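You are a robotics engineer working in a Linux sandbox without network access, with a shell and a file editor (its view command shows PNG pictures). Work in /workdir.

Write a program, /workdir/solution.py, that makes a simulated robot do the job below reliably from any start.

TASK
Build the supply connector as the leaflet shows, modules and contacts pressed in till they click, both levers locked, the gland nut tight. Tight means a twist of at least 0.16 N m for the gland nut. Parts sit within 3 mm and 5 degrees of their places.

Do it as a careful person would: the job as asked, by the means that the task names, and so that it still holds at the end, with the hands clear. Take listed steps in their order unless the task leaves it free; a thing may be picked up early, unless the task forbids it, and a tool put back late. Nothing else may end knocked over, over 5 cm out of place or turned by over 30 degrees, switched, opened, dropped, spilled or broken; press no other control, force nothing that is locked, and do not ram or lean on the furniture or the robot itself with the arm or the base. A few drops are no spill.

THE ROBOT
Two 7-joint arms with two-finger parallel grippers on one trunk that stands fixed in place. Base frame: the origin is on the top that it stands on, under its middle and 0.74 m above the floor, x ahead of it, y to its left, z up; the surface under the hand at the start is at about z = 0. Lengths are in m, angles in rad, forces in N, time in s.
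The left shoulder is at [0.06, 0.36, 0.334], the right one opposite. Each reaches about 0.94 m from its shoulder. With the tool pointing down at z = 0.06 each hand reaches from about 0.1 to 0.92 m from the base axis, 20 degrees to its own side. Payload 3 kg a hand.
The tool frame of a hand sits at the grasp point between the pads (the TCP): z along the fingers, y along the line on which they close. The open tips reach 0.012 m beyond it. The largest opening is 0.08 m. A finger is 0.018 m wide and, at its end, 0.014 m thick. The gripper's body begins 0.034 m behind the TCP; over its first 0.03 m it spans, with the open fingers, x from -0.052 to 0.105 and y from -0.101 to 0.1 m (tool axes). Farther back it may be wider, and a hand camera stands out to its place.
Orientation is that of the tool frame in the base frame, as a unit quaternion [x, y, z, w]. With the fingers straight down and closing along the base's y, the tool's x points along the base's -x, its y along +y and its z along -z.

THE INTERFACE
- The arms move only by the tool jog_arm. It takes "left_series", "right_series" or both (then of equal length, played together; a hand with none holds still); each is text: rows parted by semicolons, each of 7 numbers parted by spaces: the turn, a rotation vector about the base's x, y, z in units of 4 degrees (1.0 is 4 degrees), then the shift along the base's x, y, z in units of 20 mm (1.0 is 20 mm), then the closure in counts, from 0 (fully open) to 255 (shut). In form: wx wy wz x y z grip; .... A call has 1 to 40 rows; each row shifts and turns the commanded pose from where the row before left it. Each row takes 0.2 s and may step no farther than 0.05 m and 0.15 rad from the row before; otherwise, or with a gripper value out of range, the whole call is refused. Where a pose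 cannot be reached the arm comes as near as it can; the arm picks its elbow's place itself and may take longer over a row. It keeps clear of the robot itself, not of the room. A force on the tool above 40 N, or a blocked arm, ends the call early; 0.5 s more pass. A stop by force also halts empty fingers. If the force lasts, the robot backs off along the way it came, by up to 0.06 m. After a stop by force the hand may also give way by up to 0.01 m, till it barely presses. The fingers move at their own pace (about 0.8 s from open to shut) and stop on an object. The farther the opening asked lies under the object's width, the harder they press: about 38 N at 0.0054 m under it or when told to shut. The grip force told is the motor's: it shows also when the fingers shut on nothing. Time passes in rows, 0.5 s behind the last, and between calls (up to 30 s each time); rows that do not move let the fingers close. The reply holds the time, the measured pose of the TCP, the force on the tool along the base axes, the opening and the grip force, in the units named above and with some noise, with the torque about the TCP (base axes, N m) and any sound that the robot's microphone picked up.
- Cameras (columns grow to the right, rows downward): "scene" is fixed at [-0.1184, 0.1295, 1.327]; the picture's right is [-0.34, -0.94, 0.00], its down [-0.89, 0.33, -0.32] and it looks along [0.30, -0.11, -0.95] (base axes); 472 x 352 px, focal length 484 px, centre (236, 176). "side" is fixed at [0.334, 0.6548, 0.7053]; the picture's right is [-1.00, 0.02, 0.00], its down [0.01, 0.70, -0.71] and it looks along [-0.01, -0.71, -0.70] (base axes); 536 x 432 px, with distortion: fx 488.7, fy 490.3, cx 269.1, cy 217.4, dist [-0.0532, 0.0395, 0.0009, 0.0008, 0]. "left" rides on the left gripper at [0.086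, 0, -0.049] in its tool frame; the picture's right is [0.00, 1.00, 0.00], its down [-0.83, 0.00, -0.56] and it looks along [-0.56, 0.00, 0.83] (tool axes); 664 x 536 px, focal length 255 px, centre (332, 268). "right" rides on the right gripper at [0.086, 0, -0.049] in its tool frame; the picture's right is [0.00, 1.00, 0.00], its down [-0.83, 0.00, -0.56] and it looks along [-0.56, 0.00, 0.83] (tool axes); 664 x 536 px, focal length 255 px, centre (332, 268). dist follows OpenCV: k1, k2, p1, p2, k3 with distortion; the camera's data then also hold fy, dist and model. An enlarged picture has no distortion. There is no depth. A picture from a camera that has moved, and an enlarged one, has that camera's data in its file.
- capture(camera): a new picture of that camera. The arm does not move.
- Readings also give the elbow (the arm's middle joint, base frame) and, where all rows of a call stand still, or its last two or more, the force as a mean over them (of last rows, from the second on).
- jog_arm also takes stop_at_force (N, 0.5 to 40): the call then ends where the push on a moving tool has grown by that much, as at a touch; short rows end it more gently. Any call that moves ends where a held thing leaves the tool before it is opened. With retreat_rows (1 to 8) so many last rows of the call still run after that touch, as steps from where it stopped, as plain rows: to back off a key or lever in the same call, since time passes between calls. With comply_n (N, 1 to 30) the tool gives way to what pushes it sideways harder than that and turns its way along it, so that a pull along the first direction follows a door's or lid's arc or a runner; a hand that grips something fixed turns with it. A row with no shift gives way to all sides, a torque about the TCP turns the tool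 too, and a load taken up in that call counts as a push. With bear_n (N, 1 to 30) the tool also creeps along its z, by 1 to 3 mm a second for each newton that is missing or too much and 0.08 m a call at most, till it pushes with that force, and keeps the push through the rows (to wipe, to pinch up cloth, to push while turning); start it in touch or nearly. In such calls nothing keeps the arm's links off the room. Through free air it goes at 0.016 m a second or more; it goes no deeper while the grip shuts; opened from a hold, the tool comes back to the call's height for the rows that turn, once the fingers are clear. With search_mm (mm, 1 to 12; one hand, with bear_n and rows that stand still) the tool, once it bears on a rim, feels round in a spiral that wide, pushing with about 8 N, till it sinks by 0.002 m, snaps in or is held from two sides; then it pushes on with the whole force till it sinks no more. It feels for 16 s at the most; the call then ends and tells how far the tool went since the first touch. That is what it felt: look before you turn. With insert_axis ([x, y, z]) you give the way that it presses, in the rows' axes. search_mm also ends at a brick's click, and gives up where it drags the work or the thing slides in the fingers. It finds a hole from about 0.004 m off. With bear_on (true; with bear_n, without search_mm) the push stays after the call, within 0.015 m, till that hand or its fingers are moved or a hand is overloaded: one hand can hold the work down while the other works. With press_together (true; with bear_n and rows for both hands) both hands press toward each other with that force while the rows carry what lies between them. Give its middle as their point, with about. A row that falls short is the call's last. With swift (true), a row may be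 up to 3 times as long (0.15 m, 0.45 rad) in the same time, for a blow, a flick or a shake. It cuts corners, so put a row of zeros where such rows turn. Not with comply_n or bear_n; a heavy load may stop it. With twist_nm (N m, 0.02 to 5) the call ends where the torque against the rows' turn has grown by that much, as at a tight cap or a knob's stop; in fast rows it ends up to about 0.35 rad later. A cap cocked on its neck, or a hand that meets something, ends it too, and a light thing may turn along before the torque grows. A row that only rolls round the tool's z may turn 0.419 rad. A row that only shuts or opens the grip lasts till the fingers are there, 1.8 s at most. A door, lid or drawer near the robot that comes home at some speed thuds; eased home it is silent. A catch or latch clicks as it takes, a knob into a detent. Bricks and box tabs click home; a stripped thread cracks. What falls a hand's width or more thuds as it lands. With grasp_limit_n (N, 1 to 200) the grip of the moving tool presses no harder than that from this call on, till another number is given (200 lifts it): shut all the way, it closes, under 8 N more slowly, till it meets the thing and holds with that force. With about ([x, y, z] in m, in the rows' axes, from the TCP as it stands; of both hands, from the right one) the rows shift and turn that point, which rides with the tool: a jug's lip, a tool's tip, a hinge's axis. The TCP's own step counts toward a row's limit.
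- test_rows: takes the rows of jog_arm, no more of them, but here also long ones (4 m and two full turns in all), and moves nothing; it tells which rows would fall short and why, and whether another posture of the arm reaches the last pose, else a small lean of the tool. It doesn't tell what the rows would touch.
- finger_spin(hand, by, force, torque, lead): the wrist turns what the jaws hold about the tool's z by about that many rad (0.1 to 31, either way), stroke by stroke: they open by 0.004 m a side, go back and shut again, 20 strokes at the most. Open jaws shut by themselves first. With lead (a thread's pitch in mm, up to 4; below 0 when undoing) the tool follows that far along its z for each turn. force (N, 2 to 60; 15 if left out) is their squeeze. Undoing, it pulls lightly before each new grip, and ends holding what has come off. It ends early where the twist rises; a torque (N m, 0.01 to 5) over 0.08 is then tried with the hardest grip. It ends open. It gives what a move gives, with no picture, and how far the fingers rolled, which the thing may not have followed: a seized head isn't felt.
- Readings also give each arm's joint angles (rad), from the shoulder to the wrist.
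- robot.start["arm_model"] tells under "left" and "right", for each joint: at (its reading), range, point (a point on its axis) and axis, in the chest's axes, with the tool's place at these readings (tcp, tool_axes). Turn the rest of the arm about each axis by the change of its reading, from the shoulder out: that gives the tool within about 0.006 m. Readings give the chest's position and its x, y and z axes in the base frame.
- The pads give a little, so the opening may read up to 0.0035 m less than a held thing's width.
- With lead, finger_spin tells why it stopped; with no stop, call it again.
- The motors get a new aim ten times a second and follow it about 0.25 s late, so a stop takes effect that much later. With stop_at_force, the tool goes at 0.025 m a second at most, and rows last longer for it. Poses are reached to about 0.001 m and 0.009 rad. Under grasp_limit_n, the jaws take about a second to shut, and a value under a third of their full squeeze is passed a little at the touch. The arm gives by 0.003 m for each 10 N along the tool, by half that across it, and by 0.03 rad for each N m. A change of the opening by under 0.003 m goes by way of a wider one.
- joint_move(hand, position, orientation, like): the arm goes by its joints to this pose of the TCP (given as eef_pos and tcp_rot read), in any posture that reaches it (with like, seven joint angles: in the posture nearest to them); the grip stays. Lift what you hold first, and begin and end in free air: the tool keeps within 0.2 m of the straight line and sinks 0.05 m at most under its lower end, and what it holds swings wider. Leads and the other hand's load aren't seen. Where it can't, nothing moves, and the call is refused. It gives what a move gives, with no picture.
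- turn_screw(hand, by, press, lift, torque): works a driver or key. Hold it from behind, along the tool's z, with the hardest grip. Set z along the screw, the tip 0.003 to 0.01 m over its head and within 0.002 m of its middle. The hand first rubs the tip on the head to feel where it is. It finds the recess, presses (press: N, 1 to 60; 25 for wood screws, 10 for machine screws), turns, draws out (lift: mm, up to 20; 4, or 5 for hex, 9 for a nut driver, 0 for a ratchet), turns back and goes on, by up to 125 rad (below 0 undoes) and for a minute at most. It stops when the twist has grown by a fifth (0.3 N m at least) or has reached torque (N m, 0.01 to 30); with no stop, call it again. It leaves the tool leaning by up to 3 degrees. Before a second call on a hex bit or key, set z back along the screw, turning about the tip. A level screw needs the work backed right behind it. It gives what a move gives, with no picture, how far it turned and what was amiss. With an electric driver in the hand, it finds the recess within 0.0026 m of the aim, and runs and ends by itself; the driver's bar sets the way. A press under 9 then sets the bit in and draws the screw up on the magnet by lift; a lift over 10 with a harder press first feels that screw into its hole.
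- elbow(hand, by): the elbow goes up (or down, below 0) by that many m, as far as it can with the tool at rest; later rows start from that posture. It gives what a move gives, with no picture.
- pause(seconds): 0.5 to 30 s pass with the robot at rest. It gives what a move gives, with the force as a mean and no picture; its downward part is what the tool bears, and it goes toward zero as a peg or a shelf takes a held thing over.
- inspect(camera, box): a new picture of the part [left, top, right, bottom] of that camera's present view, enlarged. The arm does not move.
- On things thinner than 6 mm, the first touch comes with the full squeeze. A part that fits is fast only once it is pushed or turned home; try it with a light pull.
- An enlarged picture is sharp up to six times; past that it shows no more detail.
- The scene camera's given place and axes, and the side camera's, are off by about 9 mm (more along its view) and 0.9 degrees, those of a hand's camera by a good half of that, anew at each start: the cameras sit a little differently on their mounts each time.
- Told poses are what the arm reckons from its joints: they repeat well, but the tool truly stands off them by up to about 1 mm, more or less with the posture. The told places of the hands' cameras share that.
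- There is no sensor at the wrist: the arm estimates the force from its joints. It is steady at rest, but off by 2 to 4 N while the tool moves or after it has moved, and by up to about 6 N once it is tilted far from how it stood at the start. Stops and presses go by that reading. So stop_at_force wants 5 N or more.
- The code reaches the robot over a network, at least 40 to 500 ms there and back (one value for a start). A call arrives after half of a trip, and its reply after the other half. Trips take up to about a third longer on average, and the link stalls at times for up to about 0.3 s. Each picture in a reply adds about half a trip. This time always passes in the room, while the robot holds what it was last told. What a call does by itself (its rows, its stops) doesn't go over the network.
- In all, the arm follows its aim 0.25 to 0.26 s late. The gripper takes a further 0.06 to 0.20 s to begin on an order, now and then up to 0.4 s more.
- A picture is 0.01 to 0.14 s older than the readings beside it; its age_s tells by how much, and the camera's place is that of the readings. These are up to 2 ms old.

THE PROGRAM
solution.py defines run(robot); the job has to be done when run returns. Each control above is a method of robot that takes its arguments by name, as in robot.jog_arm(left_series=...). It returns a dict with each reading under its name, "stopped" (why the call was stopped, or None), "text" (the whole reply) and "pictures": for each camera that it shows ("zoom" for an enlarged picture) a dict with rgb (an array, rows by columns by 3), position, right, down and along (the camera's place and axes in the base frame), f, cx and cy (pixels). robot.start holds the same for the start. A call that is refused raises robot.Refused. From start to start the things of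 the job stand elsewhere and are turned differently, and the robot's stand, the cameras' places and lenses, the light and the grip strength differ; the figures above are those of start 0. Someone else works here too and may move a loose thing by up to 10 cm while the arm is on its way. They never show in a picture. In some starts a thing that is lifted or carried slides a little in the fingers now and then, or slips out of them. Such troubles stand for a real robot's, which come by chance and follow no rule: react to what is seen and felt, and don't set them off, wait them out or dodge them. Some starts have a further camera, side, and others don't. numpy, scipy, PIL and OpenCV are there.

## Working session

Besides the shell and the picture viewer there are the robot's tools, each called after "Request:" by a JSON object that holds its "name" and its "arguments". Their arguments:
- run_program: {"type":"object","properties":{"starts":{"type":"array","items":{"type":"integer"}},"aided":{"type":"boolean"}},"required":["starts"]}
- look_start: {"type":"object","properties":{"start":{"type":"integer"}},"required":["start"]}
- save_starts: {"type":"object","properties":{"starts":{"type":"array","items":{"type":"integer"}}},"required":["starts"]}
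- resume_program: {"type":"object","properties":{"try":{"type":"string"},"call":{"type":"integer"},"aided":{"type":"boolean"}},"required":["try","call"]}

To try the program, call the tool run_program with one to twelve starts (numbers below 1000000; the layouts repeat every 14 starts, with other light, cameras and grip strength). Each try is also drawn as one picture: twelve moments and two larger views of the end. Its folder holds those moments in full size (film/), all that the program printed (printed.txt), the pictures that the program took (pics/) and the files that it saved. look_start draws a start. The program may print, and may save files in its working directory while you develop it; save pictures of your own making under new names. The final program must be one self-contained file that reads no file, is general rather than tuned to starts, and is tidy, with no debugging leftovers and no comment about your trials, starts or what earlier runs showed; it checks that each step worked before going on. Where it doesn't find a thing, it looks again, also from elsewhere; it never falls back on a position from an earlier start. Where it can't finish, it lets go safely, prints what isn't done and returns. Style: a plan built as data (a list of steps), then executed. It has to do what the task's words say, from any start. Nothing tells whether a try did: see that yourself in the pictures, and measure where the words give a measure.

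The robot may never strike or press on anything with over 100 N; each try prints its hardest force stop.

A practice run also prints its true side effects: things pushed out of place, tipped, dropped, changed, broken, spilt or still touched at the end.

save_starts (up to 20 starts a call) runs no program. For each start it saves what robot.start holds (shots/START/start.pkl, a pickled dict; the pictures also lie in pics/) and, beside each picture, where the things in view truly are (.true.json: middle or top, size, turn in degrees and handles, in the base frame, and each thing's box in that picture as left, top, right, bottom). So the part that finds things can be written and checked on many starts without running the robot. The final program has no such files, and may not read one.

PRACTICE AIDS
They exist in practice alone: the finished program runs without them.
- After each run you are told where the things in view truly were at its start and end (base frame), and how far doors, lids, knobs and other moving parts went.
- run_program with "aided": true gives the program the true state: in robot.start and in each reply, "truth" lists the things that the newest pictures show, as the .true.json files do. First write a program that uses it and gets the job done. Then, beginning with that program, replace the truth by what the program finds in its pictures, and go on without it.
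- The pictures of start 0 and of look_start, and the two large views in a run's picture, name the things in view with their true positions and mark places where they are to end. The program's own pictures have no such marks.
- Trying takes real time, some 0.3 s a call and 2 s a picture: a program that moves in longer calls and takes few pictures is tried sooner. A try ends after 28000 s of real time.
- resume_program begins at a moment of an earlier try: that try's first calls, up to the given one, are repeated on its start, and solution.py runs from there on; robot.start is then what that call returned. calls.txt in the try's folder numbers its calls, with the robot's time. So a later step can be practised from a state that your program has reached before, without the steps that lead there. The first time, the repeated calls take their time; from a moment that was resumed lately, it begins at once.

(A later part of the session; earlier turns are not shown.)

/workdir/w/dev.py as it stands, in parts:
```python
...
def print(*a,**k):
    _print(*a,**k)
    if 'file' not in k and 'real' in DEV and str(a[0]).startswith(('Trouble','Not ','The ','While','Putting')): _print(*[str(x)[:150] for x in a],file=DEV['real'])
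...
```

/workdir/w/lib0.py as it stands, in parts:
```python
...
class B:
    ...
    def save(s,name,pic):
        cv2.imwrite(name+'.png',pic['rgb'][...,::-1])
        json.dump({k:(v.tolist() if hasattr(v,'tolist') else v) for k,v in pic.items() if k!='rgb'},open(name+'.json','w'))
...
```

Request:
{"name": "run_program", "arguments": {"starts": [168,169,170,171,174,175,180]}}

```text
start 168: the program ran to its end; ended at 1180 s after 518 calls; force stops 0; side effects: none; picture: runs/075_start168/film.png
truly, at the start (base frame, m): module frame middle [0.367, 0.086, 0.009], turned -79.0 degrees; red gasket middle [0.216, -0.255, 0.013], turned -95.0 degrees; connector hood middle [0.449, -0.334, 0.04], turned -97.0 degrees; blue gland plug middle [0.35, -0.139, 0.012], turned -155.0 degrees; beige signal module middle [0.371, 0.259, 0.018], turned 15.0 degrees; blue air module middle [0.131, -0.084, 0.018], turned -38.0 degrees; black power module middle [0.263, 0.19, 0.018], turned 6.0 degrees; green data module middle [0.234, 0.286, 0.022], turned 26.0 degrees; orange motor module middle [0.039, 0.221, 0.018], turned -63.0 degrees; white coax module middle [0.446, 0.172, 0.018], turned -126.0 degrees; power contact middle [0.323, -0.054, 0.017], turned 4.0 degrees; gland nut middle [0.349, -0.339, 0.013], turned -115.0 degrees; connector leaflet middle [0.624, 0.057, 0.133], turned -77.0 degrees; contact rack middle [0.37, -0.065, 0.009], turned -90.0 degrees; left locking lever middle [0.255, 0.123, 0.027], turned to 48.0 degrees (shut 0.0, open 48.0); right locking lever middle [0.255, -0.083, 0.027], turned to 48.0 degrees (shut 0.0, open 48.0)
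truly, at the end (base frame, m): module frame middle [0.255, 0.023, 0.049], turned -90.0 degrees; red gasket middle [0.255, 0.02, 0.039], turned 90.0 degrees; connector hood middle [0.255, 0.02, 0.082], turned -91.0 degrees; blue gland plug middle [0.255, 0.02, 0.12], turned -117.0 degrees; beige signal module middle [0.255, 0.071, 0.061], turned 90.0 degrees; blue air module middle [0.255, 0.05, 0.061], turned 90.0 degrees; black power module middle [0.255, 0.03, 0.061], turned 90.0 degrees; green data module middle [0.255, 0.009, 0.061], turned 90.0 degrees; orange motor module middle [0.255, -0.012, 0.061], turned -90.0 degrees; white coax module middle [0.255, -0.032, 0.061], turned 90.0 degrees; power contact middle [0.248, 0.03, 0.08], turned -5.0 degrees; gland nut middle [0.255, 0.02, 0.123], turned -61.0 degrees
truly, parts that move: left locking lever turns from 0 (shut) to 48 (open) degrees: 48 at the start, -0 to 48 on the way, 0.2 at the end; right locking lever turns from 0 (shut) to 48 (open) degrees: 48 at the start, -0 to 48 on the way, 0 at the end
Trouble with the plug in the hood: the plug is not where it was
The connector is built.

start 169: the program ran to its end; ended at 951 s after 525 calls; force stops 0; side effects: none; picture: runs/075_start169/film.png
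truly, at the start (base frame, m): module frame middle [0.379, -0.127, 0.009], turned -77.0 degrees; red gasket middle [0.218, -0.478, 0.013], turned -78.0 degrees; connector hood middle [0.386, -0.585, 0.04], turned 124.0 degrees; blue gland plug middle [0.214, -0.61, 0.012], turned 105.0 degrees; beige signal module middle [0.385, 0.045, 0.018], turned 37.0 degrees; blue air module middle [0.391, 0.192, 0.018], turned -156.0 degrees; black power module middle [0.051, 0.169, 0.018], turned 45.0 degrees; green data module middle [0.114, -0.032, 0.018], turned 116.0 degrees; orange motor module middle [0.46, -0.124, 0.018], turned 27.0 degrees; white coax module middle [0.444, 0.019, 0.018], turned -96.0 degrees; power contact middle [0.157, -0.156, 0.017], turned -80.0 degrees; power contact middle [0.183, -0.356, 0.017], turned 63.0 degrees; gland nut middle [0.222, -0.71, 0.013], turned 2.0 degrees; connector leaflet middle [0.607, -0.157, 0.133], turned -89.0 degrees; gasket rest middle [0.218, -0.478, 0.005], turned -78.0 degrees; right locking lever middle [0.255, -0.283, 0.027], turned to 48.0 degrees (shut 0.0, open 48.0)
truly, at the end (base frame, m): module frame middle [0.256, -0.176, 0.049], turned -90.0 degrees; red gasket middle [0.255, -0.18, 0.039], turned -90.0 degrees; connector hood middle [0.255, -0.18, 0.082], turned -90.0 degrees; blue gland plug middle [0.255, -0.18, 0.12], turned -180.0 degrees; beige signal module middle [0.256, -0.129, 0.061], turned 90.0 degrees; blue air module middle [0.256, -0.15, 0.061], turned 90.0 degrees; black power module middle [0.256, -0.17, 0.061], turned 90.0 degrees; green data module middle [0.256, -0.19, 0.061], turned 91.0 degrees; orange motor module middle [0.256, -0.211, 0.061], turned -90.0 degrees; white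 coax module middle [0.256, -0.232, 0.061], turned -90.0 degrees; power contact middle [0.249, -0.17, 0.08], turned -64.0 degrees; power contact middle [0.264, -0.17, 0.08], turned -13.0 degrees; gland nut middle [0.255, -0.18, 0.123], turned -60.0 degrees
truly, parts that move: right locking lever turns from 0 (shut) to 48 (open) degrees: 48 at the start, 0 to 48 on the way, 0.2 at the end; left locking lever turns from 0 (shut) to 48 (open) degrees: 48 at the start, -0 to 48 on the way, 0 at the end
Trouble with calibrating the right camera: the looks of the right camera at the housing do not agree
The connector is built.

start 170: the program ran to its end; ended at 619 s after 192 calls; force stops 0; side effects: none; picture: runs/075_start170/film.png
truly, at the start (base frame, m): module frame middle [0.368, 0.004, 0.009], turned 89.0 degrees; red gasket middle [0.277, -0.366, 0.013], turned -96.0 degrees; connector hood middle [0.426, -0.464, 0.04], turned 149.0 degrees; blue gland plug middle [0.151, -0.23, 0.012], turned 119.0 degrees; beige signal module middle [0.07, -0.058, 0.018], turned 19.0 degrees; blue air module middle [0.042, 0.129, 0.018], turned 60.0 degrees; black power module middle [0.248, 0.132, 0.022], turned -81.0 degrees; green data module middle [0.334, 0.137, 0.022], turned -60.0 degrees; orange motor module middle [0.304, 0.342, 0.018], turned -170.0 degrees; white coax module middle [0.151, 0.235, 0.018], turned 136.0 degrees; power contact middle [0.433, 0.159, 0.017], turned 3.0 degrees; power contact middle [0.441, -0.105, 0.017], turned 41.0 degrees; gland nut middle [0.253, -0.55, 0.013], turned -73.0 degrees; connector leaflet middle [0.61, -0.064, 0.133], turned -98.0 degrees; gasket rest middle [0.277, -0.366, 0.005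], turned -96.0 degrees; left locking lever middle [0.255, 0.023, 0.027], turned to 48.0 degrees (shut 0.0, open 48.0)
truly, at the end (base frame, m): module frame middle [0.254, -0.075, 0.049], turned -90.0 degrees; red gasket middle [0.277, -0.366, 0.013], turned -96.0 degrees; connector hood middle [0.426, -0.464, 0.04], turned 149.0 degrees; blue gland plug middle [0.151, -0.23, 0.012], turned 119.0 degrees; beige signal module middle [0.254, -0.028, 0.061], turned 90.0 degrees; blue air module middle [0.42, 0.0, 0.018], turned 120.0 degrees; black power module middle [0.248, 0.132, 0.022], turned -81.0 degrees; green data module middle [0.334, 0.137, 0.022], turned -60.0 degrees; orange motor module middle [0.304, 0.342, 0.018], turned -170.0 degrees; white coax module middle [0.151, 0.235, 0.018], turned 136.0 degrees; power contact middle [0.433, 0.159, 0.017], turned 3.0 degrees; power contact middle [0.441, -0.105, 0.017], turned 41.0 degrees; gland nut middle [0.253, -0.55, 0.013], turned -73.0 degrees
truly, parts that move: left locking lever turns from 0 (shut) to 48 (open) degrees: 48 at the start, 48 to 48 on the way, 48 at the end; right locking lever turns from 0 (shut) to 48 (open) degrees: 48 at the start, 48 to 48 on the way, 48 at the end
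Trouble with the blue module in the frame: no free way for the right arm
Trouble with the blue module in the frame: no free way for the right arm
Trouble with the blue module in the frame: no free way for the right arm
Trouble with the blue module in the frame: no free way for the right arm
Trouble with the blue module in the frame: no free way for the right arm
Trouble with the blue module in the frame: no free way for the right arm
Trouble with the blue module in the frame: no free way for the right arm
Trouble with the blue module in the frame: no free way for the right arm
Trouble with the blue module in the frame: no free way for the left arm
While clearing the left hand: no free way for the left arm
While clearing the left hand: no free way for the left arm
Not done: the blue module in the frame; the black module in the frame; the green module in the frame; the orange module in the frame; the white module in the frame; the first contact in the black module; the second contact in the black module; the gasket on the housing; the hood on the housing; locking the left lever; locking the right lever; the plug in the hood; the nut on the hood; tightening the nut

start 171: the program ran to its end; ended at 968 s after 522 calls; force stops 0; side effects: none; picture: runs/075_start171/film.png
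truly, at the start (base frame, m): module frame middle [0.355, 0.114, 0.009], turned -87.0 degrees; red gasket middle [0.205, -0.441, 0.013], turned -74.0 degrees; connector hood middle [0.379, -0.441, 0.04], turned 121.0 degrees; blue gland plug middle [0.22, -0.604, 0.012], turned 122.0 degrees; beige signal module middle [0.127, -0.017, 0.018], turned -157.0 degrees; blue air module middle [0.35, -0.16, 0.018], turned -71.0 degrees; black power module middle [0.354, -0.002, 0.018], turned 23.0 degrees; green data module middle [0.411, 0.283, 0.018], turned 63.0 degrees; orange motor module middle [0.125, -0.151, 0.018], turned 141.0 degrees; white coax module middle [0.366, -0.094, 0.018], turned -156.0 degrees; power contact middle [0.418, -0.295, 0.017], turned 128.0 degrees; power contact middle [0.333, -0.628, 0.017], turned -8.0 degrees; gland nut middle [0.277, -0.718, 0.013], turned -120.0 degrees; connector leaflet middle [0.594, -0.268, 0.133], turned -96.0 degrees; gasket rest middle [0.205, -0.441, 0.005], turned -74.0 degrees; right locking lever middle [0.255, -0.283, 0.027], turned to 48.0 degrees (shut 0.0, open 48.0)
truly, at the end (base frame, m): module frame middle [0.256, -0.177, 0.049], turned -90.0 degrees; red gasket middle [0.255, -0.18, 0.039], turned -90.0 degrees; connector hood middle [0.255, -0.18, 0.082], turned -90.0 degrees; blue gland plug middle [0.255, -0.18, 0.12], turned -164.0 degrees; beige signal module middle [0.255, -0.129, 0.061], turned -90.0 degrees; blue air module middle [0.256, -0.15, 0.061], turned -90.0 degrees; black power module middle [0.256, -0.17, 0.061], turned -89.0 degrees; green data module middle [0.256, -0.191, 0.061], turned -90.0 degrees; orange motor module middle [0.256, -0.212, 0.061], turned 90.0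 degrees; white coax module middle [0.256, -0.232, 0.061], turned 90.0 degrees; power contact middle [0.249, -0.171, 0.08], turned 108.0 degrees; power contact middle [0.263, -0.17, 0.08], turned 42.0 degrees; gland nut middle [0.255, -0.18, 0.123], turned 179.0 degrees
truly, parts that move: right locking lever turns from 0 (shut) to 48 (open) degrees: 48 at the start, -0 to 48 on the way, 0 at the end; left locking lever turns from 0 (shut) to 48 (open) degrees: 48 at the start, -0 to 48 on the way, 0.2 at the end
Trouble with the hood on the housing: the hood is not where it was
The connector is built.

start 174: the program ran to its end; ended at 1043 s after 550 calls; force stops 0; side effects: none; picture: runs/075_start174/film.png
truly, at the start (base frame, m): module frame middle [0.417, -0.077, 0.009], turned -122.0 degrees; red gasket middle [0.161, -0.481, 0.013], turned -98.0 degrees; connector hood middle [0.246, -0.683, 0.04], turned 27.0 degrees; blue gland plug middle [0.471, -0.393, 0.012], turned -49.0 degrees; beige signal module middle [0.375, 0.076, 0.009], turned 25.0 degrees; blue air module middle [0.07, -0.049, 0.018], turned 12.0 degrees; black power module middle [0.435, 0.23, 0.018], turned 0.0 degrees; green data module middle [0.303, 0.222, 0.022], turned -4.0 degrees; orange motor module middle [0.056, 0.097, 0.018], turned -48.0 degrees; white coax module middle [0.374, 0.021, 0.018], turned 72.0 degrees; power contact middle [0.459, 0.047, 0.017], turned -148.0 degrees; power contact middle [0.15, -0.226, 0.017], turned 168.0 degrees; gland nut middle [0.375, -0.527, 0.013], turned 95.0 degrees; connector leaflet middle [0.604, -0.099, 0.133], turned -93.0 degrees; contact rack middle [0.37, -0.265, 0.009], turned -90.0 degrees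; right locking lever middle [0.255, -0.283, 0.027], turned to 48.0 degrees (shut 0.0, open 48.0)
truly, at the end (base frame, m): module frame middle [0.256, -0.177, 0.049], turned -90.0 degrees; red gasket middle [0.255, -0.18, 0.039], turned -90.0 degrees; connector hood middle [0.255, -0.18, 0.082], turned 89.0 degrees; blue gland plug middle [0.255, -0.18, 0.12], turned -16.0 degrees; beige signal module middle [0.256, -0.129, 0.061], turned -90.0 degrees; blue air module middle [0.256, -0.15, 0.061], turned 90.0 degrees; black power module middle [0.256, -0.171, 0.061], turned -90.0 degrees; green data module middle [0.256, -0.191, 0.061], turned -90.0 degrees; orange motor module middle [0.256, -0.212, 0.061], turned 90.0 degrees; white coax module middle [0.256, -0.232, 0.061], turned 90.0 degrees; power contact middle [0.248, -0.171, 0.08], turned 82.0 degrees; power contact middle [0.263, -0.171, 0.08], turned 17.0 degrees; gland nut middle [0.255, -0.18, 0.123], turned 179.0 degrees
truly, parts that move: right locking lever turns from 0 (shut) to 48 (open) degrees: 48 at the start, 0 to 48 on the way, 0.2 at the end; left locking lever turns from 0 (shut) to 48 (open) degrees: 48 at the start, -0 to 48 on the way, 0.2 at the end
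Trouble with the blue module in the frame: the blue module cannot be brought there as it is held
The connector is built.

start 175: the program ran to its end; ended at 1180 s after 644 calls; force stops 0; side effects: none; picture: runs/075_start175/film.png
truly, at the start (base frame, m): module frame middle [0.426, 0.161, 0.009], turned -90.0 degrees; red gasket middle [0.327, -0.34, 0.013], turned -110.0 degrees; connector hood middle [0.178, -0.601, 0.04], turned 168.0 degrees; blue gland plug middle [0.433, -0.2, 0.012], turned -34.0 degrees; beige signal module middle [0.093, 0.097, 0.018], turned 146.0 degrees; blue air module middle [0.371, 0.185, 0.018], turned -14.0 degrees; black power module middle [0.486, 0.332, 0.018], turned -141.0 degrees; green data module middle [0.358, 0.361, 0.018], turned 74.0 degrees; orange motor module middle [0.132, 0.043, 0.018], turned -86.0 degrees; white coax module middle [0.132, -0.004, 0.018], turned -54.0 degrees; power contact middle [0.377, 0.048, 0.017], turned 150.0 degrees; power contact middle [0.312, -0.197, 0.015], turned -84.0 degrees; gland nut middle [0.009, -0.219, 0.013], turned -63.0 degrees; connector leaflet middle [0.6, 0.014, 0.133], turned -99.0 degrees; module tray middle [0.265, 0.215, 0.006], turned -90.0 degrees; left locking lever middle [0.255, 0.023, 0.027], turned to 48.0 degrees (shut 0.0, open 48.0)
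truly, at the end (base frame, m): module frame middle [0.256, -0.077, 0.049], turned -90.0 degrees; red gasket middle [0.255, -0.08, 0.039], turned 90.0 degrees; connector hood middle [0.255, -0.08, 0.082], turned 89.0 degrees; blue gland plug middle [0.255, -0.08, 0.12], turned -10.0 degrees; beige signal module middle [0.256, -0.029, 0.061], turned 90.0 degrees; blue air module middle [0.256, -0.05, 0.061], turned -91.0 degrees; black power module middle [0.256, -0.07, 0.061], turned 89.0 degrees; green data module middle [0.256, -0.091, 0.061], turned -90.0 degrees; orange motor module middle [0.256, -0.112, 0.061], turned -90.0 degrees; white coax module middle [0.256, -0.132, 0.061], turned -90.0 degrees; power contact middle [0.263, -0.071, 0.08], turned -151.0 degrees; power contact middle [0.248, -0.07, 0.08], turned 3.0 degrees; gland nut middle [0.255, -0.08, 0.123], turned -136.0 degrees
truly, parts that move: left locking lever turns from 0 (shut) to 48 (open) degrees: 48 at the start, -0 to 48 on the way, 0.1 at the end; right locking lever turns from 0 (shut) to 48 (open) degrees: 48 at the start, 0 to 48 on the way, 0 at the end
Trouble with the orange module in the frame: the orange module cannot be brought there as it is held
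Trouble with the gasket on the housing: the gasket does not go home
Trouble with the hood on the housing: the hood does not sit in the fingers as it should
Putting the hood down by feel.
Trouble with the hood on the housing: the hood is not where it was
The connector is built.

start 180: the program ran to its end; ended at 1128 s after 562 calls; force stops 0; side effects: none; picture: runs/075_start180/film.png
truly, at the start (base frame, m): module frame middle [0.399, -0.016, 0.009], turned 137.0 degrees; red gasket middle [0.197, -0.343, 0.013], turned -93.0 degrees; connector hood middle [0.374, -0.474, 0.04], turned 140.0 degrees; blue gland plug middle [0.253, -0.586, 0.012], turned 18.0 degrees; beige signal module middle [0.456, 0.159, 0.018], turned -37.0 degrees; blue air module middle [0.284, 0.396, 0.018], turned -19.0 degrees; black power module middle [0.296, 0.175, 0.022], turned 128.0 degrees; green data module middle [0.427, 0.088, 0.018], turned -110.0 degrees; orange motor module middle [0.241, 0.208, 0.022], turned 52.0 degrees; white coax module middle [0.057, 0.163, 0.018], turned 90.0 degrees; power contact middle [0.163, -0.008, 0.017], turned 91.0 degrees; power contact middle [0.32, -0.22, 0.017], turned 148.0 degrees; gland nut middle [0.329, -0.346, 0.013], turned 21.0 degrees; connector leaflet middle [0.607, -0.102, 0.133], turned -95.0 degrees; gasket rest middle [0.197, -0.343, 0.005], turned -93.0 degrees; contact rack middle [0.37, -0.165, 0.009], turned -90.0 degrees
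truly, at the end (base frame, m): module frame middle [0.256, -0.075, 0.049], turned -90.0 degrees; red gasket middle [0.255, -0.08, 0.039], turned -90.0 degrees; connector hood middle [0.255, -0.08, 0.082], turned -91.0 degrees; blue gland plug middle [0.255, -0.08, 0.12], turned 115.0 degrees; beige signal module middle [0.256, -0.028, 0.061], turned -91.0 degrees; blue air module middle [0.256, -0.048, 0.061], turned 90.0 degrees; black power module middle [0.256, -0.069, 0.061], turned 90.0 degrees; green data module middle [0.255, -0.09, 0.061], turned -90.0 degrees; orange motor module middle [0.255, -0.11, 0.061], turned -90.0 degrees; white coax module middle [0.255, -0.131, 0.061], turned -90.0 degrees; power contact middle [0.263, -0.069, 0.08], turned -177.0 degrees; power contact middle [0.248, -0.069, 0.08], turned 177.0 degrees; gland nut middle [0.255, -0.08, 0.123], turned 60.0 degrees
truly, parts that move: left locking lever turns from 0 (shut) to 48 (open) degrees: 48 at the start, -0 to 48 on the way, 0 at the end; right locking lever turns from 0 (shut) to 48 (open) degrees: 48 at the start, 0 to 48 on the way, 0 at the end
Trouble with calibrating the left camera: the looks of the left camera at the housing do not agree
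Trouble with the plug in the hood: the plug is not where it was
The connector is built.
```

```bash
cd /workdir; cmp solution.py /tmp/sol_074.py && echo same; wc -l solution.py; python -c "import ast;ast.parse(open('solution.py').read());print('parses')"; grep -n -i -E "debug|open\(|pickle|truth|imwrite|\.save\(" solution.py | head; ls runs | tail -12; for d in runs/074_* runs/075_*; do echo "== $d"; ls $d | tr '\n' ' '; echo; tail -n 6 $d/printed.txt; done
```

```text
same
2878 solution.py
parses
073_start166
073_start167
074_start173
074_start177
074_start179
075_start168
075_start169
075_start170
075_start171
075_start174
075_start175
075_start180
== runs/074_start173
calls.txt film film.png pics printed.txt solution.py 
Trouble with calibrating the right camera: the looks of the right camera at the housing do not agree
Trouble with the hood on the housing: the hood is not where it was
The connector is built.
== runs/074_start177
calls.txt film film.png pics printed.txt solution.py 
Trouble with the black module in the frame: no free way for the left arm
Trouble with the gasket on the housing: the gasket does not go home
Trouble with the plug in the hood: the plug is not where it was
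The connector is built.
== runs/074_start179
calls.txt film film.png pics printed.txt solution.py 
Trouble with calibrating the left camera: the looks of the left camera at the housing do not agree
Trouble with calibrating the right camera: the looks of the right camera at the housing do not agree
The connector is built.
== runs/075_start168
calls.txt film film.png pics printed.txt solution.py 
Trouble with the plug in the hood: the plug is not where it was
The connector is built.
== runs/075_start169
calls.txt film film.png pics printed.txt solution.py 
Trouble with calibrating the right camera: the looks of the right camera at the housing do not agree
The connector is built.
== runs/075_start170
calls.txt film film.png pics printed.txt solution.py 
Trouble with the blue module in the frame: no free way for the right arm
Trouble with the blue module in the frame: no free way for the right arm
Trouble with the blue module in the frame: no free way for the left arm
While clearing the left hand: no free way for the left arm
While clearing the left hand: no free way for the left arm
Not done: the blue module in the frame; the black module in the frame; the green module in the frame; the orange module in the frame; the white module in the frame; the first contact in the black module; the second contact in the black module; the gasket on the housing; the hood on the housing; locking the left lever; locking the right lever; the plug in the hood; the nut on the hood; tightening the nut
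== runs/075_start171
calls.txt film film.png pics printed.txt solution.py 
Trouble with the hood on the housing: the hood is not where it was
The connector is built.
== runs/075_start174
calls.txt film film.png pics printed.txt solution.py 
Trouble with the blue module in the frame: the blue module cannot be brought there as it is held
The connector is built.
== runs/075_start175
calls.txt film film.png pics printed.txt solution.py 
Trouble with the orange module in the frame: the orange module cannot be brought there as it is held
Trouble with the gasket on the housing: the gasket does not go home
Trouble with the hood on the housing: the hood does not sit in the fingers as it should
Putting the hood down by feel.
Trouble with the hood on the housing: the hood is not where it was
The connector is built.
== runs/075_start180
calls.txt film film.png pics printed.txt solution.py 
Trouble with calibrating the left camera: the looks of the left camera at the housing do not agree
Trouble with the plug in the hood: the plug is not where it was
The connector is built.
```

```bash
cd /workdir; for d in runs/074_* runs/075_*; do echo "== $d: $(grep -c -i -E 'snap|click' $d/calls.txt) lines with snap/click; thud: $(grep -c -i thud $d/calls.txt)"; done; grep -i -E 'snap|click|thud' runs/075_start168/calls.txt | cut -c1-260; echo; grep -i -E 'snap|click|thud' runs/074_start173/calls.txt | cut -c1-260
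```

```text
== runs/074_start173: 0 lines with snap/click; thud: 0
== runs/074_start177: 0 lines with snap/click; thud: 0
== runs/074_start179: 0 lines with snap/click; thud: 0
== runs/075_start168: 0 lines with snap/click; thud: 0
== runs/075_start169: 0 lines with snap/click; thud: 0
== runs/075_start170: 0 lines with snap/click; thud: 0
== runs/075_start171: 0 lines with snap/click; thud: 0
== runs/075_start174: 0 lines with snap/click; thud: 0
== runs/075_start175: 0 lines with snap/click; thud: 0
== runs/075_start180: 0 lines with snap/click; thud: 0
```

```bash
cd /workdir; head -n 8 runs/075_start168/calls.txt | cut -c1-400; wc -l runs/075_start168/calls.txt; echo; sed -n 200,206p runs/075_start168/calls.txt | cut -c1-400; ls runs/075_start168/film runs/075_start168/pics | head -40; ls runs/075_start168/pics | wc -l; grep -n -i -E "snap|click" solution.py | head -40
```

```text
1 2.4 s jog_arm
2 4.2 s jog_arm
3 6.5 s joint_move
4 8.1 s joint_move
5 10.2 s joint_move
6 10.7 s capture
7 14.8 s joint_move
8 15.3 s inspect
518 runs/075_start168/calls.txt

200 404.7 s inspect
201 407.1 s jog_arm
202 407.6 s inspect
203 409.3 s inspect
204 411.4 s jog_arm
205 414.6 s jog_arm
206 416.4 s pause
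runs/075_start168/film:
00_0s.png
01_44s.png
02_80s.png
03_106s.png
04_178s.png
05_263s.png
06_364s.png
07_503s.png
08_717s.png
09_842s.png
10_986s.png
11_1180s.png

runs/075_start168/pics:
000_left.json
000_left.png
000_right.json
000_right.png
000_scene.json
000_scene.png
000_side.json
000_side.png
007_left.json
007_left.png
010_zoom.json
010_zoom.png
012_zoom.json
012_zoom.png
015_zoom.json
015_zoom.png
018_zoom.json
018_zoom.png
026_zoom.json
026_zoom.png
029_zoom.json
029_zoom.png
032_zoom.json
032_zoom.png
035_zoom.json
308
878:    latched_in: str = ""    # the name of the thing that it has clicked into
916:        self.robot, self.now, self.tools, self.clicks = robot, {}, {}, 0
933:        self.clicks += sum("snap" in line or "click" in line for line in sounds)
2160:    clicks: bool = False
2264:    """Fits a thing, together with the parts that have clicked into it, to a view."""
2474:            return height() < max(lift + 2.5 * MM, 0.5 * fitting.mouth * MM) or fitting.clicks and cell.clicks
2493:        if fitting.clicks and came_along(cell, hand, host, way_out):
2503:    """Pushes straight down with the force for a fitting, and once more harder if that has to click and doesn't."""
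2507:        if cell.clicks or not fitting.clicks:
2594:    if thing.jammed and FITTINGS[thing.kind].clicks:
2600:    cell.clicks, lift = 0, round(goal.p[2] - seat.p[2], 4)
2607:    """Whether a part that felt too high by so much is home: by its click, or else by sight."""
2608:    if FITTINGS[thing.kind].clicks:
2609:        return felt < 3 * MM if cell.clicks else -2 * MM < felt < 1.2 * MM and cell.tries > 1
2628:        latched = fitting.clicks and cell.clicks
2637:    thing.fitted, thing.latched_in = True, host_name * fitting.clicks
2847:    cell.grasps_used, cell.clicks = [], 0
```

```bash
cd /workdir; ls runs/074_start173/film; python - <<'E'
import glob,os
from PIL import Image, ImageDraw
for d in ['075_start168','074_start173']:
    fs=sorted(glob.glob(f'runs/{d}/pics/*_zoom.png'))
    print(d,len(fs))
    n=len(fs)
    sel=fs[int(n*0.45):int(n*0.9)]
    W=10; s=190
    H=(len(sel)+W-1)//W
    im=Image.new('RGB',(W*s,H*s))
    dr=ImageDraw.Draw(im)
    for i,f in enumerate(sel):
        p=Image.open(f).convert('RGB'); p.thumbnail((s,s))
        im.paste(p,((i%W)*s,(i//W)*s)); dr.text(((i%W)*s+2,(i//W)*s+2),os.path.basename(f)[:3],fill=(255,0,0))
    im.save(f'/tmp/chk_{d}.png')
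E
```

```text
00_0s.png
01_37s.png
02_73s.png
03_149s.png
04_214s.png
05_300s.png
06_414s.png
07_575s.png
08_769s.png
09_952s.png
10_1114s.png
11_1299s.png
075_start168 145
074_start173 171
```

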